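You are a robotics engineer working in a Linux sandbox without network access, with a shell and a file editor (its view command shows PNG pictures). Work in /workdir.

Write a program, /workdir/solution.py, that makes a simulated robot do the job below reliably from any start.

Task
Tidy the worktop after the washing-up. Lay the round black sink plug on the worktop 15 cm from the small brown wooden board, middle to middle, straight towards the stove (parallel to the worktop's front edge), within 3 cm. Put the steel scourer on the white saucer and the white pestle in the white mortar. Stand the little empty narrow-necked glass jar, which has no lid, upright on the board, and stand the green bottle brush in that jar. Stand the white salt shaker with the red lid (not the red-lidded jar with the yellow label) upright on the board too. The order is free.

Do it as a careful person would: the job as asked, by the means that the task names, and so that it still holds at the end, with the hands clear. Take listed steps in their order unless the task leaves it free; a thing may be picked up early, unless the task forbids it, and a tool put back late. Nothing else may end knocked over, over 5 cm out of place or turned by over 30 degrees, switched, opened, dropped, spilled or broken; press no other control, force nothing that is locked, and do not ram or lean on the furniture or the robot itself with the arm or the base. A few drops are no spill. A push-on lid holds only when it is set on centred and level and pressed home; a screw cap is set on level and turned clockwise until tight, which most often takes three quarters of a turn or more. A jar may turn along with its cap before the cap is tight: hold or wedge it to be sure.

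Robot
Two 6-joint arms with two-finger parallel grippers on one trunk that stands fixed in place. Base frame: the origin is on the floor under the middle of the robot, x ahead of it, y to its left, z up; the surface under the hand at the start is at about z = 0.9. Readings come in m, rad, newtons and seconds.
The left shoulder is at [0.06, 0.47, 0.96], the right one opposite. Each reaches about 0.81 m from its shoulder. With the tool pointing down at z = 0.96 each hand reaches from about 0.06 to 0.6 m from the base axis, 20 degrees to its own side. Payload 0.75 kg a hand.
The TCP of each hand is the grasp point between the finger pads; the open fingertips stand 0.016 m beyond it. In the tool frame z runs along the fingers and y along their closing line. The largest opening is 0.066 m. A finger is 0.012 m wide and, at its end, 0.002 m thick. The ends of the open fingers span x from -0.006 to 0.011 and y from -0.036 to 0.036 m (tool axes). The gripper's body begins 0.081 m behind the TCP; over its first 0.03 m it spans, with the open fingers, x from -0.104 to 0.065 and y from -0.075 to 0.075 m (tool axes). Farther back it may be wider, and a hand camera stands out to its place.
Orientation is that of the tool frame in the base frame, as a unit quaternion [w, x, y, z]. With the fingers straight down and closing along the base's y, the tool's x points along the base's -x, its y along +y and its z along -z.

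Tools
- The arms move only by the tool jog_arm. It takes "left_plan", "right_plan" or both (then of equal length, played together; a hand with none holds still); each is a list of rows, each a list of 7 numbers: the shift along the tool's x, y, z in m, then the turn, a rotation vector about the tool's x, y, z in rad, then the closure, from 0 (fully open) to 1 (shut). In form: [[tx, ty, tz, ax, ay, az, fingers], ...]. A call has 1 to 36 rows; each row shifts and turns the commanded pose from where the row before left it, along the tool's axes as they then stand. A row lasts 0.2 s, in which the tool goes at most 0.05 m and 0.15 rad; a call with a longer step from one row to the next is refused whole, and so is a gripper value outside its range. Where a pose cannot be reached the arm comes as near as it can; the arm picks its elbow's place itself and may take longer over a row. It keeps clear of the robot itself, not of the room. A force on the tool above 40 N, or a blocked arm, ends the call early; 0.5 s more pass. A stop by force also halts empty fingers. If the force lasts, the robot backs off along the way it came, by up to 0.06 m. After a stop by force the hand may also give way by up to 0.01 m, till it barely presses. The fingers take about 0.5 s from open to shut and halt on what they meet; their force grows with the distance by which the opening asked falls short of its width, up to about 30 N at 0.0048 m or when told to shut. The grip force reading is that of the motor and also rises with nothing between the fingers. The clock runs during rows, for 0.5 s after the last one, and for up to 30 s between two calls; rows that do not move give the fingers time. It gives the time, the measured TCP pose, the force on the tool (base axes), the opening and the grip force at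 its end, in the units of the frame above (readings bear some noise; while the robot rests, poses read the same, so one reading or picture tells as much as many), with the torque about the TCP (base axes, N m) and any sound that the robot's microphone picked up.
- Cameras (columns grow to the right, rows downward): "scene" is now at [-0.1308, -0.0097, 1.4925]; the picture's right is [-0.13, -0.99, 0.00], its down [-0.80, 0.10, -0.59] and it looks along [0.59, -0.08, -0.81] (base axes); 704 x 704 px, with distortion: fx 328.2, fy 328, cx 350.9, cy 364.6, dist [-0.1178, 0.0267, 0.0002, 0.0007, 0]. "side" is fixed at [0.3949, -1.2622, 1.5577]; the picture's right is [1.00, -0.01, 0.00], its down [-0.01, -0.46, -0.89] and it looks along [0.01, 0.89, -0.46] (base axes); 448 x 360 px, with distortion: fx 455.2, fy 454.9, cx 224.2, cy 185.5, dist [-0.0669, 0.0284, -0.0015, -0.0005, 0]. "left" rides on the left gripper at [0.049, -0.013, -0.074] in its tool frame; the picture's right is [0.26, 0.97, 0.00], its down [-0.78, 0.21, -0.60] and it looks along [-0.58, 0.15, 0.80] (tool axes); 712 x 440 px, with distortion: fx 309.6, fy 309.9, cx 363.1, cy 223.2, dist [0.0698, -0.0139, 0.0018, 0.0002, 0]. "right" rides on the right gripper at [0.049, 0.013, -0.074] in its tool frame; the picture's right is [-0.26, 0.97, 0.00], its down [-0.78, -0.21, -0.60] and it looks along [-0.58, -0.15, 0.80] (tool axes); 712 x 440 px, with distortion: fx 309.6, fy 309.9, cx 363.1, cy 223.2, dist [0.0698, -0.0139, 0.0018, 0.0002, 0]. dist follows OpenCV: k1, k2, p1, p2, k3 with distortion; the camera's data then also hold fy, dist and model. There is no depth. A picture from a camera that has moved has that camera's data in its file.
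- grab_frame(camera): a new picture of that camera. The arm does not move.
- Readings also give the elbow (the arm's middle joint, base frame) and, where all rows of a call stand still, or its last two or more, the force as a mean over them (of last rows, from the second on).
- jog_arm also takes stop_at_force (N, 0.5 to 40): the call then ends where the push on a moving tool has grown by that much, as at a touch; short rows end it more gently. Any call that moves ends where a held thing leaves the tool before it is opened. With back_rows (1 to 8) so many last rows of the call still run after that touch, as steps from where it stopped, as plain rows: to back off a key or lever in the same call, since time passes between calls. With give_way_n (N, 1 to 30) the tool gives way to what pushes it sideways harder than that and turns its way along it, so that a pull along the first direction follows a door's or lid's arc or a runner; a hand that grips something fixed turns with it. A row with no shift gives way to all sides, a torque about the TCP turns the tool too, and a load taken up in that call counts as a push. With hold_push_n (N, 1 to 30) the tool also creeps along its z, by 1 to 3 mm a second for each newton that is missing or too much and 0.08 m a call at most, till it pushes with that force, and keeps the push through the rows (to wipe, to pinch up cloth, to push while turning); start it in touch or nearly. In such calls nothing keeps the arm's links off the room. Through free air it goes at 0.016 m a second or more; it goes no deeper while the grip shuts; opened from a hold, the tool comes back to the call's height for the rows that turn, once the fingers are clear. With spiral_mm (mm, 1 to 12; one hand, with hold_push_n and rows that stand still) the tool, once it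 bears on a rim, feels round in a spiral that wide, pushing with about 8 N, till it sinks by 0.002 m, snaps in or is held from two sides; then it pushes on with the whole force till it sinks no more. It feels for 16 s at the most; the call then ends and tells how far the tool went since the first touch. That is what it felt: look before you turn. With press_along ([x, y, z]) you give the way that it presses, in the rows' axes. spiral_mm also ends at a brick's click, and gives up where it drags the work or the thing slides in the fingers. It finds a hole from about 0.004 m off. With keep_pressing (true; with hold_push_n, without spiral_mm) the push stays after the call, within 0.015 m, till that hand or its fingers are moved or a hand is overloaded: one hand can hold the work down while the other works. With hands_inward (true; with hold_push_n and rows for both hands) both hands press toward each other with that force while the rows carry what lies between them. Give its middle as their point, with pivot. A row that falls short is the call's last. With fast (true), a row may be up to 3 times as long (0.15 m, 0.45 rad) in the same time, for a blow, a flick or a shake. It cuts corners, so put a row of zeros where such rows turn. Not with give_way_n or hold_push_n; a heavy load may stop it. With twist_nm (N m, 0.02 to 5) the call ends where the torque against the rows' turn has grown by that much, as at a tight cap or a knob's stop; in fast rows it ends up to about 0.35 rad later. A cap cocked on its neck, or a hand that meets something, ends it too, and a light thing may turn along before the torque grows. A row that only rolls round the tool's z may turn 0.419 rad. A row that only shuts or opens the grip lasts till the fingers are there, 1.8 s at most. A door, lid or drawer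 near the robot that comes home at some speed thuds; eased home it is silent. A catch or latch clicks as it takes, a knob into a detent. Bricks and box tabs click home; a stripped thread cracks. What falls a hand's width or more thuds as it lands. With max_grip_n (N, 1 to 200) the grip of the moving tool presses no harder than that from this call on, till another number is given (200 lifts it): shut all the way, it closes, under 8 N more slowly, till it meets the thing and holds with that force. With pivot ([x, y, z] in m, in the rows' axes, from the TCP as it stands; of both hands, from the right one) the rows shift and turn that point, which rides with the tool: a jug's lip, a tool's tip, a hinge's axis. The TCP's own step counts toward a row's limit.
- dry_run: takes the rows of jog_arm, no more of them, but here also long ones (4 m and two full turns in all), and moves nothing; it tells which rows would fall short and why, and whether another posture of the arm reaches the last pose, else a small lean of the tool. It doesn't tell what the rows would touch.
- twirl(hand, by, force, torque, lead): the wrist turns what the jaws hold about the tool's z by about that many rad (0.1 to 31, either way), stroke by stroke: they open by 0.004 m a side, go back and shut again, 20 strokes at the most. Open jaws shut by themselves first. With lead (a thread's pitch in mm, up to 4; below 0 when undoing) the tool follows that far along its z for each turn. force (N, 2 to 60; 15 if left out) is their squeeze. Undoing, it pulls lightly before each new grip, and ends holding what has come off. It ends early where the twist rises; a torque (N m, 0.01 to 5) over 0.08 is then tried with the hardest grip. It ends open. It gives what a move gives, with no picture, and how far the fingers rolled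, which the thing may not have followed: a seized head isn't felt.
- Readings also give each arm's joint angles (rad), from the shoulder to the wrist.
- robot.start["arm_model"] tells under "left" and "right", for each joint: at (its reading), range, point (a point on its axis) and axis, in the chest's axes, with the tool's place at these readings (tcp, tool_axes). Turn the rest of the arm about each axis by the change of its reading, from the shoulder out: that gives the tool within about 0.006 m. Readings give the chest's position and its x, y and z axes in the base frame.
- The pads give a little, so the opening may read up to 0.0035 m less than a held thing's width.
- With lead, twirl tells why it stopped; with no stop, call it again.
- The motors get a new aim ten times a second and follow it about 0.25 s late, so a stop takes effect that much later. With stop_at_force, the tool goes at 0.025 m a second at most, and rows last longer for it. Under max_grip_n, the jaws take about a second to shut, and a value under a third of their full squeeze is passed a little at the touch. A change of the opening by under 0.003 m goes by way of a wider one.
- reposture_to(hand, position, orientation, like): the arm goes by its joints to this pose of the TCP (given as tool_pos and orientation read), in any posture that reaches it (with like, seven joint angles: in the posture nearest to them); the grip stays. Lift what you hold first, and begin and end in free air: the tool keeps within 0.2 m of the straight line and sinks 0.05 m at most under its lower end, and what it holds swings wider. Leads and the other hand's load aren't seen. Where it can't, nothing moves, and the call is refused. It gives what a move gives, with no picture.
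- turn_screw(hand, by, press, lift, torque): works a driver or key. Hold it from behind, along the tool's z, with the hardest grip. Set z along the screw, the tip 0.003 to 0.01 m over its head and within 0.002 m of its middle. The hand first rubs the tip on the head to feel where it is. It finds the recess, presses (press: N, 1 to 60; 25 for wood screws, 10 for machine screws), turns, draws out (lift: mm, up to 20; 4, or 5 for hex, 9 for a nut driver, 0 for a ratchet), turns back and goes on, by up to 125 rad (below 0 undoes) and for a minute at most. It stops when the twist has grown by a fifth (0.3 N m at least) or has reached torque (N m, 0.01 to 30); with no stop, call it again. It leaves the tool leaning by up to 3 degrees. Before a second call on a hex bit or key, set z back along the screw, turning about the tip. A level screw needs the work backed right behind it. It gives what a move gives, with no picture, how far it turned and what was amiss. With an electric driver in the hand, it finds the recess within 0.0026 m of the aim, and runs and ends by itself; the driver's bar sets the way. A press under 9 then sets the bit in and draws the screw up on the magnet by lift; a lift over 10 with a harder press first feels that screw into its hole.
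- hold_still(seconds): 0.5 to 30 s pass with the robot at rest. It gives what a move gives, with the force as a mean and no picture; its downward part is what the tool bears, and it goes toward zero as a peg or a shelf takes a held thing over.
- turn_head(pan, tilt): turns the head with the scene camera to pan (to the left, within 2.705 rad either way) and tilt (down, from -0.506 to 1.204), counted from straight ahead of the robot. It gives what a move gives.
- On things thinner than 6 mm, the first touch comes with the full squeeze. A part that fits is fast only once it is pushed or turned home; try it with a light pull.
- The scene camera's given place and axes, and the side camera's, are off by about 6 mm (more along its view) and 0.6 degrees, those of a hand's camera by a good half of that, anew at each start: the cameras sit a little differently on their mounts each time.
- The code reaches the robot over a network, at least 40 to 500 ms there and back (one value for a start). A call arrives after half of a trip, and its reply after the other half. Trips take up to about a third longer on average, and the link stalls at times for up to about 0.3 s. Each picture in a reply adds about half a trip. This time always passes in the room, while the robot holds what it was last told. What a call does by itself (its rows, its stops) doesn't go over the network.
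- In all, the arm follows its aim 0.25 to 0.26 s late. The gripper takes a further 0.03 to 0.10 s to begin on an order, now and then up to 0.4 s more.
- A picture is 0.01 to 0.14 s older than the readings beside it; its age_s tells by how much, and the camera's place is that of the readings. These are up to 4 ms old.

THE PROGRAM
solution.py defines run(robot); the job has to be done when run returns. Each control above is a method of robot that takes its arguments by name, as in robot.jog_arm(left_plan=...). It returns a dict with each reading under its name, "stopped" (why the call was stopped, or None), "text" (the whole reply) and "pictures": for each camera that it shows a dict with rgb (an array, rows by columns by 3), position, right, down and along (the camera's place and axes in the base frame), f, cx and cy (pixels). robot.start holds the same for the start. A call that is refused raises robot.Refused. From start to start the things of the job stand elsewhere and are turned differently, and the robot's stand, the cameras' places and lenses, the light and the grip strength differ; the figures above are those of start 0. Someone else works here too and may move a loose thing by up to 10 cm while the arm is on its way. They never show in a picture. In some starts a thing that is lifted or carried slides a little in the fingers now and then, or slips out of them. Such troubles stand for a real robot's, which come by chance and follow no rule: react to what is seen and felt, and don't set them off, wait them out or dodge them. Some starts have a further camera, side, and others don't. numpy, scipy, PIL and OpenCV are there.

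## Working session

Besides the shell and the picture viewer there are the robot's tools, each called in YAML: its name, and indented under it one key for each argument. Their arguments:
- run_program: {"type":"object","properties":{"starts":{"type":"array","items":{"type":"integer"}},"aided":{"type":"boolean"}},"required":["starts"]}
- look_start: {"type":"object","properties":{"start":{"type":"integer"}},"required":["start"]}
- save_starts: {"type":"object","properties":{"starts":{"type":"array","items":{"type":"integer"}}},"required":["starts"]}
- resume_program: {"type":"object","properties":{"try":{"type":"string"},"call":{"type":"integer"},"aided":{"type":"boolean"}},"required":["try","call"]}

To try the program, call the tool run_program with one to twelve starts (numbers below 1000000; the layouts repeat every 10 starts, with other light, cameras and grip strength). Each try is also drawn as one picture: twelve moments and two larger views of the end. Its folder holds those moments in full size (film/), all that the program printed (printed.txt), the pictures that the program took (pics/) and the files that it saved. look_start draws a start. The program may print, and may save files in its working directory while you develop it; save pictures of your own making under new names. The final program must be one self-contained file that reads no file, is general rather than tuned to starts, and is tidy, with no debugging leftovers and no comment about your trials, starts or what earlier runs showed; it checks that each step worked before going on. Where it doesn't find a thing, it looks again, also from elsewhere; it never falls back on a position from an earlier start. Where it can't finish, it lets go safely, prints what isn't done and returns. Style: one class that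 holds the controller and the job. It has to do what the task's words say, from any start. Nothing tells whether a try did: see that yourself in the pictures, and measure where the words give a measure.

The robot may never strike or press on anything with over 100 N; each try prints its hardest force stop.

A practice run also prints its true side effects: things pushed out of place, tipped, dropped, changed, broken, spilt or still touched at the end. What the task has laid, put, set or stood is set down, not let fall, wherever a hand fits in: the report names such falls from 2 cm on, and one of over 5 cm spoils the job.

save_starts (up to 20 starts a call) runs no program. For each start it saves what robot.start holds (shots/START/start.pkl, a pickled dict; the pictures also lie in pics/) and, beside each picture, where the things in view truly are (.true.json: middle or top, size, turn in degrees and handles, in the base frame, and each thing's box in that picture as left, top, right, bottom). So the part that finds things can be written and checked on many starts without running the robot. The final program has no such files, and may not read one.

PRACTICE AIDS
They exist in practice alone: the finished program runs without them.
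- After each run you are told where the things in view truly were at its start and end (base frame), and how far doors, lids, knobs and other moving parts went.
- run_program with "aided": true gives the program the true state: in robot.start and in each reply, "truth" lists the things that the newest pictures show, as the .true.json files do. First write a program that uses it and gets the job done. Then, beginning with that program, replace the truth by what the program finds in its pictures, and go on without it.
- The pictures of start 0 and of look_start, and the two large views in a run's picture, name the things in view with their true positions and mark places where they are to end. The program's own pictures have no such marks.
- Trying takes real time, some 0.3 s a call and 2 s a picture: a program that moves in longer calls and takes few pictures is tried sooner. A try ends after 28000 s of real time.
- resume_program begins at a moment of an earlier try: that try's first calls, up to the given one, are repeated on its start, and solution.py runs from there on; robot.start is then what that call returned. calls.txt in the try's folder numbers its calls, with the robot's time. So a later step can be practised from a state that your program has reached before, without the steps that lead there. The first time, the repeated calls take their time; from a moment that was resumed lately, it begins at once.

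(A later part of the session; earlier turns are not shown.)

```bash
cd /workdir; cat src/a_head.py src/b_motion.py
```

```text
"""Tidies the worktop after the washing-up with a two-armed robot."""
from collections import Counter
from contextlib import contextmanager, suppress
from types import SimpleNamespace as Record

import cv2
import numpy as np
from scipy.spatial.transform import Rotation


class Tidier:
    """The controller and the job. Lengths are in m, angles in rad, places in the base frame.

    A thing is known by its foot (the middle of its underside) and its axis (from foot to top).
    A pose is a position and a 3 x 3 matrix whose columns are the tool's axes.
    """

    UP = np.array([0.0, 0.0, 1.0])
    WORKTOP = 0.9
    BOARD = np.array([0.17, 0.12, 0.012])
    PLUG_DISTANCE = 0.15
    ORDER = ("scourer", "plug", "pestle", "shaker", "jar", "brush")
    HOSTS = {"scourer": "saucer", "pestle": "mortar", "brush": "jar"}
    FLOORS = {"saucer": 0.008, "mortar": 0.012, "jar": 0.005}
    FAINT = ("shaker", "scourer", "jar", "pestle")
    STANDOFF, LIFT, RETREAT = 0.1, 0.025, 0.075
    MOST_FAILURES, MOST_ROUNDS = 5, 40

    # The things in the order of searching: the least score of a true match, and the step of the search.
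    SOUGHT = {"board": (0.45, 0.014), "kettle": (0.33, 0.012), "plug": (0.4, 0.006), "shaker": (0.25, 0.006),
              "spice jar": (0.3, 0.006), "saucer": (0.35, 0.008), "mortar": (0.3, 0.008), "brush": (0.3, 0.012),
              "scourer": (0.3, 0.006), "jar": (0.22, 0.005), "pestle": (0.29, 0.005)}

    # Outlines of the round things, as (radius, height) from the foot upwards.
    PROFILES = {
        "plug": [(0.022, 0), (0.025, 0.009), (0.0055, 0.0095), (0.0055, 0.024)],
        "scourer": [(0.012, 0.001), (0.025, 0.006), (0.031, 0.015), (0.025, 0.025), (0.012, 0.031)],
        "pestle": [(0.008, 0), (0.014, 0.005), (0.016, 0.015), (0.012, 0.04), (0.0095, 0.1),
                   (0.011, 0.118), (0.005, 0.125)],
        "jar": [(0.0215, 0), (0.0215, 0.052), (0.013, 0.072), (0.013, 0.092)],
        "shaker": [(0.024, 0.002), (0.024, 0.08), (0.021, 0.092), (0.023, 0.093), (0.023, 0.115)],
        "brush": [(0.0045, 0), (0.0045, 0.16), (0.008, 0.162), (0.008, 0.19)],
        "saucer": [(0.04, 0), (0.075, 0.02)],
        "mortar": [(0.035, 0), (0.056, 0.028), (0.06, 0.067)],
        "spice jar": [(0.025, 0.002), (0.025, 0.08), (0.021, 0.098), (0.024, 0.099), (0.024, 0.12)],
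        "kettle": [(0.078, 0.022), (0.06, 0.235)],
    }

    INNER_RINGS = {"mortar": [(0.053, 0.067)], "saucer": [(0.046, 0.013)], "jar": [(0.0105, 0.092)]}
    CREASES = {"mortar": 0.7, "saucer": 1.0, "jar": 0.5, "shaker": 0.3, "spice jar": 0.3}
    TALL = ("pestle", "jar", "shaker", "brush")

    # Colours of the things: the colour, the factor left when it is missing, the angles round the axis
    # (from the camera's side) at which it is tested, and (radius, height) where it is and is not.
    FRONT, ROUND = (-0.6, 0, 0.6), (0, 1.05, 2.1, 3.15, 4.2, 5.25)
    COLOURS = {
        "plug": [("dark", 0, ROUND, [(0.01, 0.009), (0.019, 0.009)], [(0.04, 0.008)])],
        "scourer": [("speckled", 0, ROUND, [(0.008, 0.025), (0.02, 0.02)], [(0.048, 0.012)])],
        "pestle": [("white", 0, FRONT, [(0.014, 0.025), (0.011, 0.055), (0.01, 0.08), (0.01, 0.11)], [])],
        "jar": [("white", 0, FRONT, [(0.0215, 0.015), (0.0215, 0.045), (0.013, 0.08)], []),
                ("glass", 0.4, FRONT, [(0.0215, 0.01), (0.0215, 0.025), (0.0215, 0.04), (0.019, 0.056)],
                 [(0.032, 0.005), (0.032, 0.02), (0.032, 0.035)])],
        "shaker": [("red", 0, FRONT, [(0.023, 0.099), (0.023, 0.109)], []),
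                   ("white", 0.1, FRONT, [(0.024, 0.028), (0.024, 0.042), (0.024, 0.056)], [])],
        "spice jar": [("red", 0.2, FRONT, [(0.024, 0.104), (0.024, 0.114)], []),
                      ("yellow", 0, FRONT, [(0.025, 0.025), (0.025, 0.04), (0.025, 0.055)], [])],
        "brush": [("green", 0, (0,), [(0.002, z) for z in np.linspace(0.004, 0.155, 14)],
                   [(0.001, -0.008), (0.001, 0.172), (0.001, 0.182), (0.014, 0.04), (0.014, 0.12)])],
        "saucer": [("white", 0, ROUND, [(0.03, 0.008), (0.06, 0.016)], [])],
        "mortar": [("white", 0, ROUND, [(0.048, 0.06), (0.057, 0.067)], [])],
        "kettle": [("white", 0, FRONT, [(0.073, 0.06), (0.068, 0.13), (0.062, 0.2)], [])],
        "board": [("brown", 0, (0.6, 2.54, 3.74, 5.68), [(0.03, 0.012), (0.06, 0.012), (0.09, 0.012)], [(0.135, 0.006)]),
                  ("brown", 0.2, (-0.3, 0, 0.3, 2.84, 3.14, 3.44), [(0.04, 0.012), (0.07, 0.012)], [(0.106, 0.006)])],
    }

    # How a thing is gripped: the height of the grip above its foot, how far beyond the TCP that
    # point lies, its width there, the opening on the way in, and the least, best and largest tilt.
    GRIPS = {
        "plug": Record(height=0.0205, depth=0.008, width=0.011, opening=0.03, tilts=(0.0, 0.3, 0.7)),
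        "scourer": Record(height=0.015, depth=0.005, width=0.054, opening=0.066, tilts=(0.0, 0.3, 0.7)),
        "pestle": Record(height=0.098, depth=-0.004, width=0.019, opening=0.066, tilts=(0.5, 0.8, 1.3)),
        "jar": Record(height=0.045, depth=-0.004, width=0.043, opening=0.066, tilts=(0.5, 0.75, 1.1)),
        "shaker": Record(height=0.064, depth=-0.004, width=0.048, opening=0.066, tilts=(0.6, 0.85, 1.3)),
        "brush": Record(height=0.125, depth=0.011, width=0.009, opening=0.04, tilts=(1.55, 1.65, 1.85)),
    }

    # The arms: links, the upper arm's built-in bend, joint ranges with a margin.
    SHOULDERS = {"left": np.array([0.06, 0.47, 0.96]), "right": np.array([0.06, -0.47, 0.96])}
    UPPER_ARM, FOREARM, HAND, BEND = 0.3059, 0.3, 0.1997, 0.196
    LOWEST = np.array([-2.5, -1.7, 0.53, -1.35, -1.7, -2.85])
    HIGHEST = np.array([2.5, 1.15, 2.95, 1.35, 2.12, 2.85])
    FULL_OPENING = 0.066

    # Balls (x, y, z, radius) in the tool frame that cover the gripper, and one finger from its pad.
    BODY_BALLS = np.array(
        [(x, y, -0.087, 0.015) for x in (-0.02, 0.02) for y in (-0.062, -0.03, 0, 0.03, 0.062)]
        + [(0.053, -0.008, -0.078, 0.014), (0.053, 0.008, -0.078, 0.014), (-0.055, 0, -0.115, 0.024),
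           (-0.083, 0, -0.11, 0.027), (0, 0, -0.115, 0.03), (0, 0, -0.15, 0.033), (0, 0, -0.195, 0.033)])
    FINGER_BALLS = np.array(
        [(0.002, 0.001, 0.011, 0.005), (0.002, 0.004, -0.004, 0.008), (-0.008, 0.008, -0.024, 0.01),
         (0.008, 0.008, -0.024, 0.01), (-0.016, 0.014, -0.046, 0.014), (0.014, 0.014, -0.046, 0.014),
         (0, 0.016, -0.066, 0.018)])

    FINGER_CORNERS = np.array(
        [(x, y, 0.0153) for x in (-0.0015, 0.009) for y in (-0.0005, 0.002)]
        + [(x, y, -0.046) for x in (-0.026, 0.026) for y in (0.002, 0.024)] + [(0.028, y, -0.062) for y in (0, 0.029)])
    FINGERTIP_EDGES = np.array([[(-0.0088, 0.0018, -0.0069), (-0.001, -0.0004, 0.0151)],
                                [(-0.001, -0.0004, 0.0151), (0.0086, -0.0004, 0.0151)],
                                [(0.0086, 0.0018, 0.0151), (0.0142, 0.0074, -0.0069)]])

    class Setback(Exception):
        """A step did not work out; the job looks again and plans anew."""

    def __init__(self, robot):
        self.robot = robot
        self.reading = robot.start
        self.random = np.random.default_rng(0)
        self.things = {}
        self.along_edge = np.array([0.0, -1.0, 0.0])
        self.front = None
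        self.scene_offset = np.zeros(3)
        self.background = None
        self.busy_with = "view"
        self.headroom = 0.0
        self.prepared = False
        self.failures = Counter()
        self.doubts = []
        self.disturbed = set()
        self.hands = {}
        for side in self.SHOULDERS:
            self.hands[side] = Record(side=side, shoulder=self.SHOULDERS[side], wrist_errors=np.zeros(3),
                                      mount=np.zeros(3), offset=np.zeros(3), closure=0.0, load=None, way_out=None)
            self.hands[side].aim = self.read_pose(self.hands[side])

    # ------------------------------------------------------------------ geometry

    @staticmethod
    def turn(axis, angle):
        """Matrices that turn by the angle (or angles) about the axis."""
        vectors = np.multiply.outer(angle, np.asarray(axis, float))
        return Rotation.from_rotvec(vectors.reshape(-1, 3)).as_matrix().reshape(vectors.shape + (3,))

    @staticmethod
    def unit(vector):
        return vector / (np.linalg.norm(vector, axis=-1, keepdims=True) + 1e-12)

    def whim(self, count, repeats):
        """Random costs that make a step which is being repeated choose differently."""
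        return self.random.random(count) * 0.4 * min(repeats, 3)

    def axes(self, heading, tilt, roll=0.0):
        """The tool's axes when it leans from straight down by tilt, towards heading."""
        return self.turn(self.UP, heading) @ self.turn((0, 1, 0), np.pi - tilt) @ self.turn(self.UP, roll)

    @staticmethod
    def bearing(hand, point):
        return np.arctan2(point[..., 1] - hand.shoulder[1], point[..., 0] - hand.shoulder[0])

    def joints(self, hand, position, axes):
        """Joint angles, wrist and elbow for poses; poses out of reach get a straight elbow."""
        wrist = position - self.HAND * axes[..., 2]
        reach = wrist - hand.shoulder
        pan = self.bearing(hand, wrist)
        a, b = self.UPPER_ARM, self.FOREARM
        bend = np.arccos(np.clip(((reach ** 2).sum(-1) - a * a - b * b) / (2 * a * b), -1, 1))
        lean = (np.arctan2(np.hypot(reach[..., 0], reach[..., 1]), reach[..., 2])
                - np.arctan2(b * np.sin(bend), a + b * np.cos(bend)))
        outward = np.stack([np.cos(pan), np.sin(pan), 0 * pan], -1)
        elbow = hand.shoulder + a * (np.sin(lean)[..., None] * outward + np.cos(lean)[..., None] * self.UP)
        rest = np.swapaxes(self.turn(self.UP, pan) @ self.turn((0, 1, 0), lean + bend), -1, -2) @ axes
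        ahead, aside = rest[..., 0, 2], rest[..., 1, 2]
        twist = np.arctan(aside * ahead / (ahead ** 2 + 1e-6))
        pitch = np.arctan2(ahead * np.cos(twist) + aside * np.sin(twist), rest[..., 2, 2])
        across = -np.sin(twist)[..., None] * rest[..., 0, :] + np.cos(twist)[..., None] * rest[..., 1, :]
        roll = np.arctan2(across[..., 0], across[..., 1])
        angles = np.stack([pan, lean - self.BEND, bend + self.BEND, twist, pitch, roll], -1)
        return angles, wrist, elbow

    def twist(self, hand, position, axes, changes):
        """How the tool turns in the base frame when the wrist's three joints change a little."""
        angles, wrist, elbow = self.joints(hand, position, axes)
        hinge = np.sin(angles[..., 5:]) * axes[..., 0] + np.cos(angles[..., 5:]) * axes[..., 1]
        return Rotation.from_rotvec(changes @ np.stack([self.unit(wrist - elbow), hinge, axes[..., 2]], -2)).as_matrix()

    def cylinders(self, name, thing):
        """Cylinders (foot, axis, radius, height) that cover a thing."""
        if name == "board":
            return [(thing.foot + shift * thing.long_side, self.UP, 0.066, self.BOARD[2])
                    for shift in (-0.032, 0.032)]
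        radius, height = np.max(self.PROFILES[name], axis=0)
        if name == "kettle":
            handle = thing.foot + 0.08 * self.along_edge - 0.05 * np.cross(self.UP, self.along_edge)
            return [(thing.foot, self.UP, radius, height + 0.035), (thing.foot, self.UP, 0.095, 0.028),
                    (handle, self.UP, 0.065, height)]
        if name == "jar":
            return [(thing.foot, thing.axis, radius, 0.064), (thing.foot, thing.axis, 0.014, height)]
        if name == "pestle":
            return [(thing.foot, thing.axis, radius, 0.04), (thing.foot, thing.axis, 0.012, height)]
        if name == "brush" and thing.axis[2] > 0.7:
            return [(thing.foot + 0.1 * self.UP, self.UP, 0.028, height - 0.1)]
        if name == "plug":
            return [(thing.foot, thing.axis, radius, 0.01), (thing.foot, thing.axis, 0.006, height)]
        return [(thing.foot, thing.axis, radius, height)]

    def gap_to_things(self, centres, radii, skip=()):
        """The least gap between balls (last two dimensions) and the known things."""
        gap = np.full(centres.shape[:-2], 1.0)
        for name, thing in self.things.items():
            if name in skip:
                continue
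            for foot, axis, radius, height in self.cylinders(name, thing):
                offset = centres - foot
                along = offset @ axis
                beside = np.sqrt(np.maximum(np.einsum("...i,...i", offset, offset) - along ** 2, 0)) - radius
                beyond = np.maximum(along - height, -along)
                inside = np.minimum(np.maximum(beside, beyond), 0)
                distance = np.hypot(np.maximum(beside, 0), np.maximum(beyond, 0)) + inside
                gap = np.minimum(gap, (distance - radii).min(-1))
        return gap

    def load_balls(self, load):
        """Balls in the tool frame that cover a held thing, without reaching past its ends."""
        radius, height = np.max(self.PROFILES[load.name], axis=0)
        if height > 2 * radius:
            steps = np.linspace(radius, height - radius, min(9, int(height / radius)))
            return np.array([(*(load.foot + step * load.axis), radius) for step in steps])
        first = self.unit(np.cross(load.axis, (0.3, 1, 0.1)))
        ring = self.turn(load.axis, np.arange(6) * np.pi / 3) @ first * (radius - height / 2)
        return np.c_[load.foot + load.axis * height / 2 + ring, np.full(6, height / 2)]

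    def hand_balls(self, opening):
        finger = self.FINGER_BALLS + (0, opening / 2, 0, 0)
        return np.vstack([self.BODY_BALLS, finger, finger * (1, -1, 1, 1)])

    def assess(self, hand, position, axes, opening, load=None, skip=()):
        """For poses: the joint angles, and the least gap of arm, hand and load to anything else."""
        angles, wrist, elbow = self.joints(hand, position, axes)
        balls = self.hand_balls(opening)
        above_worktop = np.ones(len(balls))
        above_worktop[:len(self.BODY_BALLS)] = 0
        if load is not None:
            balls = np.vstack([balls, self.load_balls(load)])
            above_worktop = np.r_[above_worktop, np.zeros(len(balls) - len(above_worktop))]
        centres = position[..., None, :] + balls[:, :3] @ np.swapaxes(axes, -1, -2)
        floor = (centres[..., 2] - balls[:, 3] - self.WORKTOP + 0.03 * above_worktop).min(-1) - self.headroom
        forearm = wrist[..., None, :] + np.linspace(0.15, 0.9, 5)[:, None] * (elbow - wrist)[..., None, :]
        centres = np.concatenate([centres, forearm], -2)
        gap = np.minimum(floor, self.gap_to_things(centres, np.r_[balls[:, 3], np.full(5, 0.045)], skip))
        in_range = ((angles > self.LOWEST) & (angles < self.HIGHEST)).all(-1)
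        return angles, np.where(in_range, gap, -1.0)

    # ------------------------------------------------------------------ moving

    def call(self, control, **arguments):
        try:
            reply = getattr(self.robot, control)(**arguments)
        except self.robot.Refused as refusal:
            raise self.Setback(f"{control} was refused: {refusal}") from refusal
        if "left_tool_pos" in reply:
            self.reading = reply
        return reply

    def read_pose(self, hand):
        """The pose of the hand as its motors report it."""
        w, x, y, z = self.reading[hand.side + "_orientation"]
        return np.array(self.reading[hand.side + "_tool_pos"]), Rotation.from_quat([x, y, z, w]).as_matrix()

    def pose(self, hand):
        """The pose of the hand with its measured errors put right."""
        position, axes = self.read_pose(hand)
        return position - hand.offset, self.twist(hand, position, axes, hand.wrist_errors) @ axes

    def width(self, hand):
        return self.reading[hand.side + "_width"]

    def check_stop(self, hand, reply):
        if reply["stopped"]:
            hand.aim = self.read_pose(hand)
            raise self.Setback(f"the {hand.side} arm was stopped: {reply['stopped']}")

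    def play(self, hand, poses, speed, **options):
        """Leads the commanded pose through the poses, at most speed m a row."""
        position, axes = hand.aim
        rows = []
        for next_position, next_axes in poses:
            shift = next_position - position
            rotation = Rotation.from_matrix(axes.T @ next_axes).as_rotvec()
            count = int(np.ceil(max(np.linalg.norm(shift) / speed, np.linalg.norm(rotation) / 0.14, 1)))
            for _ in range(count):
                rows.append([*map(float, axes.T @ shift / count), *map(float, rotation / count), hand.closure])
                axes = axes @ Rotation.from_rotvec(rotation / count).as_matrix()
            position = next_position
        for first in range(0, len(rows), 36):
            reply = self.call("jog_arm", **{hand.side + "_plan": rows[first:first + 36]}, **options)
            self.check_stop(hand, reply)
        hand.aim = position, axes

    def go(self, hand, position, axes, speed=0.012, tolerance=0.0015, tries=3):
        """Goes straight to a pose nearby, and makes up for where the soft joints come to rest."""
        for attempt in range(tries):
            now, now_axes = self.pose(hand)
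            miss = position - now
            skew = Rotation.from_matrix(axes @ now_axes.T).as_rotvec()
            if attempt and np.linalg.norm(miss) < tolerance and np.linalg.norm(skew) < 0.02:
                break
            if attempt:
                miss *= min(1.0, 0.008 / (np.linalg.norm(miss) + 1e-9))
            aim_axes = Rotation.from_rotvec(skew * (0.6 if attempt else 1)).as_matrix() @ hand.aim[1]
            if np.linalg.norm(skew) < 0.012:
                aim_axes = hand.aim[1]
            self.play(hand, [(hand.aim[0] + miss, aim_axes)], speed)

    def shift(self, hand, vector, speed=0.012):
        self.play(hand, [(hand.aim[0] + vector, hand.aim[1])], speed)

    def touch_down(self, hand, direction, most):
        """Advances in small steps until the tool no longer follows, then eases the push.

        Friction holds a resting arm for a while, so a halt counts sooner once the tool has been seen to move.
        """
        step, start = 0.003, self.pose(hand)[0]
        gone, halts, patience = 0.0, 0, 12
        for _ in range(int(most / step) + 24):
            self.shift(hand, step * direction)
            progress = (self.pose(hand)[0] - start) @ direction - gone
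            gone += progress
            halts = halts + 1 if progress < 0.45 * step else 0
            patience = 3 if progress > 0.8 * step else patience
            push = -direction @ self.reading[hand.side + "_force"]
            if halts >= patience or (halts and push > 22):
                self.shift(hand, -step * min(halts, 4) * direction)
                return
            if gone > most:
                return

    def set_fingers(self, hand, opening, rows=1):
        closures = np.linspace(hand.closure, 1 - opening / self.FULL_OPENING, rows + 1)[1:].clip(0, 1)
        hand.closure = float(closures[-1])
        self.call("jog_arm", **{hand.side + "_plan": [[0] * 6 + [float(c)] for c in closures]})

    def blend(self, hand, points, frames, share):
        """Poses along legs from way point to way point; the tool turns along with the arm."""
        own = Rotation.from_matrix((self.turn(self.UP, -self.bearing(hand, points)) @ frames).reshape(-1, 3, 3))
        index = np.arange(len(own)).reshape(points.shape[:-1])
        begin, end = index[..., :-1].ravel(), index[..., 1:].ravel()
        turns = (own[begin].inv() * own[end]).as_rotvec()[:, None] * share[:, None]
        turned = own[np.repeat(begin, len(share))] * Rotation.from_rotvec(turns.reshape(-1, 3))
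        position = points[..., :-1, None, :] + share[:, None] * np.diff(points, axis=-2)[..., None, :]
        position = position.reshape(*points.shape[:-2], -1, 3)
        axes = turned.as_matrix().reshape(position.shape + (3,))
        return position, self.turn(self.UP, self.bearing(hand, position)) @ axes

    def route(self, hand, start, goal, opening, load):
        """A short and clear way between two poses, as way points with their tool axes."""
        ends = np.array([start[0], goal[0]])
        end_axes = np.array([start[1], goal[1]])
        end_gap = self.assess(hand, ends, end_axes, opening, load)[1]
        least = min(0.008, max(end_gap.min(), -0.015) - 0.003)
        heading = self.bearing(hand, ends)
        outward = np.stack([np.cos(heading), np.sin(heading), 0 * heading], -1)
        own = self.turn(self.UP, -heading) @ end_axes
        keep_upright = load is not None and (end_axes @ load.axis)[:, 2].min() > 0.94
        best, best_cost, count, polished = None, np.inf, 120, 0
        for attempt in range(20):
            draw = self.random.random((count, 2, 6))
            draw[0] = (0, 0, 0.5, 0, 0, 0)
            if best is not None:
                draw = np.clip(best[2] + self.random.normal(0, 0.1, draw.shape), 0, 1)
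            back, rise, aside, early, neutral, tilt = np.moveaxis(draw, -1, 0)
            via = ends + (0.3 * rise ** 1.5)[..., None] * self.UP - (0.28 * back ** 2)[..., None] * outward
            via += (0.8 * (aside - 0.5) ** 3)[..., None] * np.cross(self.UP, outward)
            via += (0.4 * early ** 2)[..., None] * (ends[::-1] - ends) * (1, 1, 0)
            via_own = np.broadcast_to(own, (count, 2, 3, 3))
            if not keep_upright:
                in_plane = self.axes(0, np.clip(2.4 * tilt - 0.3, 0, 1.65))
                via_own = np.where((neutral > 0.4)[..., None, None], in_plane, via_own)
            via_axes = self.turn(self.UP, self.bearing(hand, via)) @ via_own
            points = np.insert(np.tile(ends, (count, 1, 1)), [1, 1], via, axis=1)
            frames = np.insert(np.tile(end_axes, (count, 1, 1, 1)), [1, 1], via_axes, axis=1)
            position, axes = self.blend(hand, points, frames, np.linspace(0, 1, 14))
            angles, gap = self.assess(hand, position, axes, opening, load)
            steps = np.abs(np.diff(angles, axis=1))
            lengths = np.linalg.norm(np.diff(position, axis=1), axis=-1)
            tight = (np.maximum(0.035 - gap[:, 1:], 0) / 0.01) ** 2
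            cost = lengths.sum(1) + 0.06 * steps.sum((1, 2)) + (tight * (3 * lengths + 0.004)).sum(1)
            if load is not None:
                cost += 1.5 * (position[..., 2].max(1) - self.WORKTOP)
                cost += 8 * np.maximum(self.front + 0.06 - position[..., 0], 0).max(1)
            cost[(gap[:, 1:].min(1) < least) | (steps.max((1, 2)) > 0.45)] = np.inf
            pick = cost.argmin()
            polished += best is not None
            if cost[pick] < best_cost:
                best, best_cost = (points[pick], frames[pick], draw[pick]), cost[pick]
            if polished >= (2 if load is None else 4):
                break
        if best is None:
            raise self.Setback(f"there is no clear way for the {hand.side} arm")
        return best[:2]

    def swing(self, hand, position, axes):
        """Goes to a pose nearby joint by joint, which takes the wrist safely through its dead point."""
        x, y, z, w = Rotation.from_matrix(axes).as_quat().tolist()
        like = np.insert(self.joints(hand, position, axes)[0], 2, 0.0).tolist()
        reply = self.call("reposture_to", hand=hand.side, position=position.tolist(), orientation=[w, x, y, z], like=like)
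        hand.aim = position, axes
        self.check_stop(hand, reply)

    def travel(self, hand, position, axes):
        """Goes round everything known to a pose in free air."""
        opening = self.width(hand)
        points, frames = self.route(hand, self.pose(hand), (position, axes), opening, hand.load)
        path, path_axes = self.blend(hand, points, frames, np.linspace(0, 1, 60))
        angles = self.joints(hand, path, path_axes)[0]
        speed, rate = (0.035, 0.13) if hand.load is None else (0.022, 0.1)
        turned = Rotation.from_matrix(np.swapaxes(path_axes[:-1], 1, 2) @ path_axes[1:]).magnitude()
        effort = np.maximum(np.linalg.norm(np.diff(path, axis=0), axis=1) / speed,
                            np.maximum(np.abs(np.diff(angles, axis=0)).max(1), turned) / rate)
        clock = np.r_[0, np.cumsum(effort + 1e-6)]
        ticks = np.arange(1, np.ceil(clock[-1]) + 3)
        pace = np.cumsum(np.minimum(np.minimum(ticks, ticks[::-1]) / 3, 1))
        chosen = np.searchsorted(clock, pace / pace[-1] * clock[-1]).clip(0, len(path) - 1)
        poses = list(zip(path + hand.offset, self.twist(hand, path, path_axes, -hand.wrist_errors) @ path_axes))
        pitch = angles[chosen, 4]
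        straight = np.abs(pitch) < 0.22
        straight[[0, -1]] = False
        for leg in np.split(np.arange(len(chosen)), np.nonzero(np.diff(straight))[0] + 1):
            if straight[leg[0]] and pitch[leg[0] - 1] * pitch[leg[-1] + 1] < 0:
                self.swing(hand, *poses[chosen[leg[-1] + 1]])
            else:
                self.play(hand, [poses[i] for i in chosen[leg]], 0.049)
        if np.linalg.norm(self.pose(hand)[0] - position) > 0.035:
            hand.aim = self.read_pose(hand)
            raise self.Setback(f"the {hand.side} arm did not arrive")

    def park(self, hand):
        """Takes the hand up and to its own side, out of the scene camera's view."""
        position = hand.shoulder + (0.22, 0, 0.25)
        if np.linalg.norm(self.pose(hand)[0] - position) > 0.04:
            self.travel(hand, position, self.axes(0.0, 0.25))
        if abs(self.reading[hand.side + "_joint angles"][4]) > 1.7:
            self.swing(hand, position, self.axes(0.0, 0.25))
```

```bash
cd /workdir; cat src/c_vision.py src/c_xcalib.py
```

```text
    # ------------------------------------------------------------------ pictures

    @staticmethod
    def project(view, points):
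        """Pixel columns and rows of points; those behind or far beside the camera land outside."""
        local = (points - view.position.astype(points.dtype)) @ view.axes.T.astype(points.dtype)
        depth = np.maximum(local[..., 2], 1e-4)
        x, y = local[..., 0] / depth, local[..., 1] / depth
        k1, k2, p1, p2, _ = view.dist
        square = np.minimum(x * x + y * y, 2.5)
        scale = 1 + square * (k1 + k2 * square) + 2 * p1 * y.clip(-2, 2) + 2 * p2 * x.clip(-2, 2)
        return view.fx * (x * scale + p2 * square) + view.cx, view.fy * (y * scale + p1 * square) + view.cy

    def rays(self, view, pixels):
        matrix = np.array([[view.fx, 0, view.cx], [0, view.fy, view.cy], [0, 0, 1]])
        flat = cv2.undistortPoints(np.asarray(pixels, float).reshape(-1, 1, 2), matrix, np.array(view.dist))[:, 0]
        return self.unit(np.c_[flat, np.ones(len(flat))] @ view.axes)

    def on_plane(self, view, pixels, height):
        rays = self.rays(view, pixels)
        return view.position + rays * ((height - view.position[2]) / np.minimum(rays[:, 2], -1e-3))[:, None]

    @staticmethod
    def sample(image, columns, rows):
        return cv2.remap(image, columns.astype(np.float32), rows.astype(np.float32), cv2.INTER_LINEAR)

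    def cover(self, view, points):
        """Blanks the part of the picture that the hull of the points takes up."""
        points = points[self.unit(points - view.position) @ view.axes[2] > 0.3]
        if len(points):
            pixels = np.stack(self.project(view, points), -1)
            cv2.fillConvexPoly(view.free, cv2.convexHull(np.round(pixels).astype(np.int32)), 0)

    def cover_arm(self, view, hand):
        """Blanks what an arm hides in the picture."""
        position, axes = self.pose(hand)
        _, wrist, elbow = self.joints(hand, position, axes)
        balls = self.hand_balls(self.width(hand))
        if hand.load and hand.load.name != "brush":
            balls = np.vstack([balls, self.load_balls(hand.load)])
        centres = np.vstack([position + balls[:, :3] @ axes.T, np.linspace(wrist, elbow, 12),
                             np.linspace(elbow, hand.shoulder, 12)])
        radii = np.r_[balls[:, 3] + 0.008, np.full(24, 0.04)]
        depths = (centres - view.position) @ view.axes[2]
        ahead = depths > 0.5 * np.linalg.norm(centres - view.position, axis=1)
        for column, row, radius in zip(*self.project(view, centres[ahead]), view.fx * radii[ahead] / depths[ahead]):
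            cv2.circle(view.free, (int(column), int(row)), int(radius + 1), 0, -1)

    def grab(self, camera):
        return self.call("grab_frame", camera=camera)["pictures"][camera]

    def look(self, camera):
        return self.make_view(self.grab(camera), self.hands.get(camera))

    def make_view(self, picture, hand=None):
        """A picture with its camera's corrected pose, what the robot hides in it, its edges and colours."""
        axes = Rotation.from_matrix([picture["right"], picture["down"], picture["along"]]).as_matrix()
        view = Record(position=np.array(picture["position"], float), axes=axes, fx=picture["f"],
                      fy=picture.get("fy", picture["f"]), cx=picture["cx"], cy=picture["cy"],
                      dist=[float(k) for k in picture.get("dist", [0] * 5)], rgb=picture["rgb"], background=None)
        view.free = np.ones(view.rgb.shape[:2], np.float32)
        if hand:
            view.position, view.axes = self.in_tool(view, hand)
            for side in (-1, 1):
                corners = (self.FINGER_CORNERS + (0, self.width(hand) / 2, 0)) * (1, side, 1)
                self.cover(view, np.linspace(corners[:, None], corners[None], 8).reshape(-1, 3))
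            view.free = cv2.erode(view.free, np.ones((7, 7)))
            position, axes = self.pose(hand)
            view.position, view.axes = position + axes @ view.position, view.axes @ axes.T
        else:
            view.position += self.scene_offset
        for other in self.hands.values():
            if other is not hand:
                self.cover_arm(view, other)
        view.free[:3] = view.free[-3:] = view.free[:, :3] = view.free[:, -3:] = 0
        self.add_colours(view)
        self.add_edges(view)
        return view

    def in_tool(self, view, hand):
        """A hand camera's place and axes in its tool's frame."""
        position, axes = self.read_pose(hand)
        return axes.T @ (view.position - position) + hand.mount, view.axes @ axes

    def add_colours(self, view):
        """Maps from 0 to 1 of the colours that matter, judged against the white of the worktop."""
        smooth = cv2.GaussianBlur(view.rgb.astype(np.float32), (0, 0), 0.8) + 6
        rows, columns = np.nonzero(view.free[::8, ::8])
        spots = self.on_plane(view, np.c_[columns, rows] * 8, self.WORKTOP)
        on_top = (np.abs(spots[:, 0] - 0.48) < 0.2) & (np.abs(spots[:, 1]) < 0.42)
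        colours = smooth[::8, ::8][rows, columns][on_top if on_top.sum() > 60 else slice(None)]
        low, high = np.percentile(colours.min(1), (45, 85))
        view.white = np.median(colours[(colours.min(1) >= low) & (colours.min(1) <= high)], axis=0)
        red, green, blue = np.moveaxis(np.log(smooth / view.white), -1, 0)
        light = (red + green + blue) / 3
        spread = np.maximum(np.maximum(red, green), blue) - np.minimum(np.minimum(red, green), blue)

        def ramp(value, start, end):
            return np.clip((value - start) / (end - start), 0, 1)

        white = ramp(spread, 0.3, 0.16) * ramp(light, -1.25, -0.8)
        tint = cv2.GaussianBlur(white * np.clip(green - (red + blue) / 2, -0.04, 0.04), (0, 0), 1)
        grey = np.log(view.rgb.mean(2, dtype=np.float32) + 15)
        busy = cv2.GaussianBlur(np.abs(grey - cv2.medianBlur(grey, 5)), (0, 0), 2)
        view.maps = {
            "white": white,
            "dark": ramp(light, -0.7, -1.2) * ramp(spread, 0.8, 0.5),
            "red": ramp(red - green, 0.25, 0.6) * ramp(blue - green, -0.3, -0.1),
            "yellow": ramp(green - blue, 0.2, 0.45) * ramp(red - green, 0.35, 0.2),
            "brown": ramp(red - green, 0.08, 0.2) * ramp(red - blue, 0.1, 0.25),
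            "green": ramp(green - red, 0.15, 0.4) * ramp(blue - green, 0.1, -0.02),
            "glass": np.clip(tint / 0.025, -1, 1),
            "speckled": ramp(busy, 0.015, 0.05) * ramp(spread, 0.45, 0.3)}

    @staticmethod
    def add_edges(view):
        """Edge directions (as doubled angles, the longer the clearer) at three sharpnesses."""
        image = cv2.GaussianBlur(np.log(view.rgb.astype(np.float32) + 20), (0, 0), 0.7)
        light = image.mean(2, keepdims=True)
        image = light + 0.8 * cv2.GaussianBlur(image - light, (0, 0), 0.8)
        dx, dy = cv2.Scharr(image, -1, 1, 0), cv2.Scharr(image, -1, 0, 1)
        energy = (dx * dx + dy * dy).sum(2)
        direction = np.dstack([(dy * dy - dx * dx).sum(2), -2 * (dx * dy).sum(2)])
        bright = (view.free > 0) & (view.maps["white"] > 0.9)
        noise = 4 * np.percentile(energy[bright if bright.sum() > 500 else view.free > 0], 40) + 0.05
        soft = sum((cv2.GaussianBlur(slope, (0, 0), 2.2) ** 2).sum(2) for slope in (dx, dy))
        crisp = np.clip((np.sqrt(energy / (soft + 1e-6)) - 1.05) / 0.5, 0, 1)
        weight = (energy + noise) ** -0.5
        energy, direction, noise = energy * weight, direction * (weight * crisp)[..., None], noise ** 0.5
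        view.edges = [cv2.GaussianBlur(direction, (0, 0), sharp)
                      / (cv2.GaussianBlur(energy, (0, 0), wide) + floor * noise)[..., None].astype(np.float32)
                      for sharp, wide, floor in ((0.4, 1.3, 0.6), (1.3, 2.2, 0.5), (3.5, 4.5, 0.4))]

    # ------------------------------------------------------------------ matching shapes

    def own_axes(self, view, foot, axis):
        """For round things: the directions towards and across the camera, its distance and height."""
        offset = view.position.astype(np.float32) - foot
        height = (offset * axis).sum(-1, keepdims=True)
        towards = offset - height * axis
        distance = np.linalg.norm(towards, axis=-1, keepdims=True) + 1e-6
        return np.stack([towards / distance, np.cross(axis, towards / distance), axis], 1), distance, height

    def round_outline(self, name, distance, height):
        """Points, steps along the outline and weights for a round thing, in its own axes."""
        profile = np.array(self.PROFILES[name], np.float32)
        steps = np.diff(profile, axis=0)
        lengths = np.linalg.norm(steps, axis=1)
        normals = np.vstack([(0, -1), steps[:, ::-1] * (1, -1) / lengths[:, None], (0, 1)]).astype(np.float32)
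        spacing = (2 * lengths.sum() + 8 * profile[:, 0].max()) / 70
        parts = []
        for start, step, length, (out, up) in zip(profile, steps, lengths, normals[1:]):
            number = int(np.ceil(length / spacing))
            if out > 0.2:
                radius, level = (start + step * ((np.arange(number, dtype=np.float32) + 0.5) / number)[:, None]).T
                cos = (radius - up * (height - level) / out) / distance
                for side in (-1, 1):
                    sin = side * np.sqrt(np.maximum(1 - cos ** 2, 0))
                    parts.append((radius * cos, radius * sin, level, step[0] * cos / number,
                                  step[0] * sin / number, step[1] / number, np.abs(cos) < 1))
        rings = [(*point, below, above) for point, below, above in zip(profile, normals, normals[1:])
                 if below[0] * above[1] - below[1] * above[0] > 0.15]
        rings += [(*point, None, None) for point in self.INNER_RINGS.get(name, [])]
        for radius, level, below, above in rings:
            number = max(int(2 * np.pi * radius / spacing), 6)
            angle = (np.arange(number, dtype=np.float32) + 0.5) * (2 * np.pi / number)
            cos, sin, arc = np.cos(angle), np.sin(angle), radius * 2 * np.pi / number
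            if below is None:
                weight = 0.5 * (height > level) + 0 * cos
            else:
                first, second = (n[0] * (distance * cos - radius) + n[1] * (height - level) > 0 for n in (below, above))
                weight = (first ^ second) + (first & second) * self.CREASES.get(name, 0.0) * (below @ above < 0.5)
            parts.append((radius * cos, radius * sin, level, -arc * sin, arc * cos, 0, weight))
        table = np.concatenate([np.stack(np.broadcast_arrays(*part), -1, dtype=np.float32) for part in parts], 1)
        return table[..., :3], table[..., 3:6], table[..., 6]

    def board_outline(self, camera):
        """Points, steps along the outline and weights for the board with its rounded edges, in its own axes."""
        corners = np.array([(-1, -1, 0), (1, -1, 0), (1, 1, 0), (-1, 1, 0)]) * (self.BOARD / 2 - 0.001)
        sides = np.roll(corners, -1, 0) - corners
        points = (corners[:, None] + sides[:, None] * np.linspace(0.08, 0.92, 12)[:, None]).reshape(-1, 3)
        steps = np.repeat(sides / 12, 12, axis=0)
        facing = ((camera[:, None] - points) * np.cross(steps, self.UP)).sum(-1) > 0
        points = np.vstack([points + level * self.UP for level in (0.001, self.BOARD[2] - 0.001)])
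        return np.float32(points), np.float32(np.vstack([steps, steps])), np.hstack([facing, 1 - 0.4 * facing])

    def edge_match(self, view, points, steps, weight, level):
        """How well picture edges follow outlines (one to a row), and the share of them that is in view."""
        columns, rows = self.project(view, points)
        ahead = self.project(view, points + 0.1 * steps)
        du, dv = ahead[0] - columns, ahead[1] - rows
        length = np.hypot(du, dv) + 1e-6
        edges = self.sample(view.edges[level], columns, rows)
        match = (edges[..., 0] * (du * du - dv * dv) + edges[..., 1] * 2 * du * dv) / length ** 2
        weight = weight * np.minimum(length, 2 * np.median(length[0]) + 0.1)
        seen = weight * self.sample(view.free, columns, rows)
        total = weight.sum(1) + 1e-9
        return (match.clip(-0.3, 1.3) * seen).sum(1) / (seen.sum(1) + 0.12 * total), seen.sum(1) / total

    def blob_match(self, view, points, weight):
        """How well outlines (one to a row) enclose a speckled patch."""
        middle = points.mean(1, keepdims=True)
        total = 0.0
        for scale, share in ((0.5, 1), (0.75, 1), (0.95, 1), (1.15, -1), (1.35, -1), (1.6, -1)):
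            pixels = self.project(view, middle + scale * (points - middle))
            seen = self.sample(view.free, *pixels)
            speckled = self.sample(view.maps["speckled"], *pixels) * seen + 0.3 * (1 - seen)
            total += share * (speckled * weight).sum(1) / (3 * weight.sum(1) + 1)
        return total

    def colour_match(self, view, name, foot, frames):
        """How well the colours on and round a thing agree with it, from 0 to 1."""
        agreement = 1.0
        for colour, least, spread, inside, outside in self.COLOURS[name]:
            values = []
            for spots in (inside, outside):
                radius, height = np.array(spots, np.float32).reshape(-1, 2).T
                local = np.stack(np.broadcast_arrays(*(np.outer(f(spread), radius) for f in (np.cos, np.sin)), height), -1)
                if spots is outside and name in self.TALL:
                    local = np.stack([(0 * radius, side * radius, height) for side in (-1, 1)]).swapaxes(1, 2)
                if not len(spots):
                    values.append(0.0)
                    continue
                points = foot[:, None] + np.float32(local.reshape(-1, 3)) @ frames
                pixels = self.project(view, points)
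                seen = self.sample(view.free, *pixels) * (points[..., 0] > self.front + 0.006)
                unseen = 0.5 if spots is inside else 0.0
                values.append(((self.sample(view.maps[colour], *pixels) * seen).sum(1) + 0.3 * unseen) / (seen.sum(1) + 0.3))
            agreement = agreement * (least + (1 - least) * np.clip(values[0] - values[1], 0, 1))
        return agreement

    def match(self, view, name, foot, axis, level):
        """Scores for a thing at many places. The board's axis is its long side."""
        foot, axis = np.float32(foot), np.float32(axis)
        if name == "board":
            frames = np.float32(np.stack([axis, np.cross(self.UP, axis), 0 * axis + self.UP], 1))
        else:
            frames, distance, height = self.own_axes(view, foot, axis)
        score = self.colour_match(view, name, foot, frames)
        worth = score >= min(0.12, score.max())
        foot, frames = foot[worth], frames[worth]
        if name == "board":
            points, steps, weight = self.board_outline(np.einsum("nij,nj->ni", frames, view.position - foot))
        else:
            points, steps, weight = self.round_outline(name, distance[worth], height[worth])
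        points = foot[:, None] + points @ frames
        fit, seen = self.edge_match(view, points, steps @ frames, weight, level)
        if name == "scourer":
            fit = self.blob_match(view, points, weight)
        score[worth] *= fit * np.minimum(seen / 0.25, 1)
        return np.where(worth, score, 0)

    def climb(self, score, row, spread, levels, count=160):
        """Improves a row of numbers by random trials that gather round the best; gives it with its score."""
        elite = max(count // 12, 6)
        weights = np.log(elite + 0.5) - np.log(np.arange(1, elite + 1))
        weights /= weights.sum()
        best, shape = row, np.diag(spread)
        for level in levels:
            draws = self.random.normal(size=(count, len(row)))
            trials = np.vstack([row + draws @ shape, row, best])
            values = score(trials, level)
            order = np.argsort(-values[:count])[:elite]
            best, row = trials[values.argmax()], weights @ trials[order]
            scatter = (weights * draws[order].T) @ draws[order]
            shape = np.linalg.cholesky(0.75 * scatter + 0.16 * np.eye(len(row))).T @ shape
        return best, float(values.max())

    @staticmethod
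    def peaks(values, rows, apart, count):
        """The indices of the highest values whose rows lie apart from each other."""
        order, chosen = np.argsort(-values)[:1500], []
        while len(order) and len(chosen) < count:
            chosen.append(order[0])
            order = order[np.linalg.norm(rows[order] - rows[order[0]], axis=1) > apart]
        return chosen

    # ------------------------------------------------------------------ calibration

    def fingertip_rating(self, hand, view):
        """A function that rates shifts of the hand's camera by the dark fingertips' outline in the view."""
        position, axes = self.pose(hand)
        light = cv2.GaussianBlur(np.log(view.rgb.mean(2, dtype=np.float32) + 20), (0, 0), 0.8)
        edges = self.FINGERTIP_EDGES + (0, self.width(hand) / 2, 0)
        edges = np.vstack([edges, edges[:, ::-1] * (1, -1, 1)])
        points = np.linspace(edges[:, 0], edges[:, 1], 12)[1:-1].reshape(-1, 3)
        steps = np.tile(edges[:, 1] - edges[:, 0], (10, 1))

        def rating(shifts, level):
            pixels, ahead = (np.array(self.project(view, position + (spots - shifts[:, None]) @ axes.T))
                             for spots in (points, points + 0.01 * steps))
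            outward = (ahead - pixels)[::-1] / np.linalg.norm(ahead - pixels, axis=0) * (1.2, 3, 8)[level]
            outward[1] *= -1
            return np.tanh(self.sample(light, *(pixels + outward)) - self.sample(light, *(pixels - outward))).mean(1)

        return rating

    def measure_mount(self, hand, ratings):
        """Finds how far the hand's camera sits from where it should."""
        fits = [self.climb(lambda shifts, level: sum(rating(shifts, level) for rating in ratings), np.zeros(3),
                           (0.004, 0.004, 0.004), (2, 2, 2, 1, 1, 1, 1, 0, 0, 0), 200) for _ in range(3)]
        hand.mount = hand.mount + max(fits, key=lambda fit: fit[1])[0]

    def measure_wrist(self, hand, view):
        """Finds the errors of the wrist's joints by the board; gives how far from its place the hand sees it."""
        board = self.things["board"]
        position, axes = self.pose(hand)
        frame = np.array([board.long_side, np.cross(self.UP, board.long_side), self.UP])
        points, steps, weight = self.board_outline((view.position - board.foot)[None] @ frame.T)
        spread = np.array([0.012, 0.012, 0.004, 0.04, 0.04, 0.04])

        def rating(rows, level):
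            back = self.twist(hand, position, axes, rows[:, 3:])
            outline = position + (board.foot + points @ frame + rows[:, None, :3] - position) @ back
            return (self.edge_match(view, np.float32(outline), np.float32(steps @ frame @ back), weight, level)[0]
                    - 0.012 * ((rows / spread) ** 2).sum(1))

        fits = [self.climb(rating, np.zeros(6), 0.8 * spread, (2,) * 5 + (1,) * 5 + (0,) * 5, 400) for _ in range(4)]
        row, score = max(fits, key=lambda fit: fit[1])
        if score < 0.55:
            raise self.Setback(f"the {hand.side} hand does not see the board where it was")
        hand.wrist_errors = hand.wrist_errors + row[3:]
        return row[:3]
```

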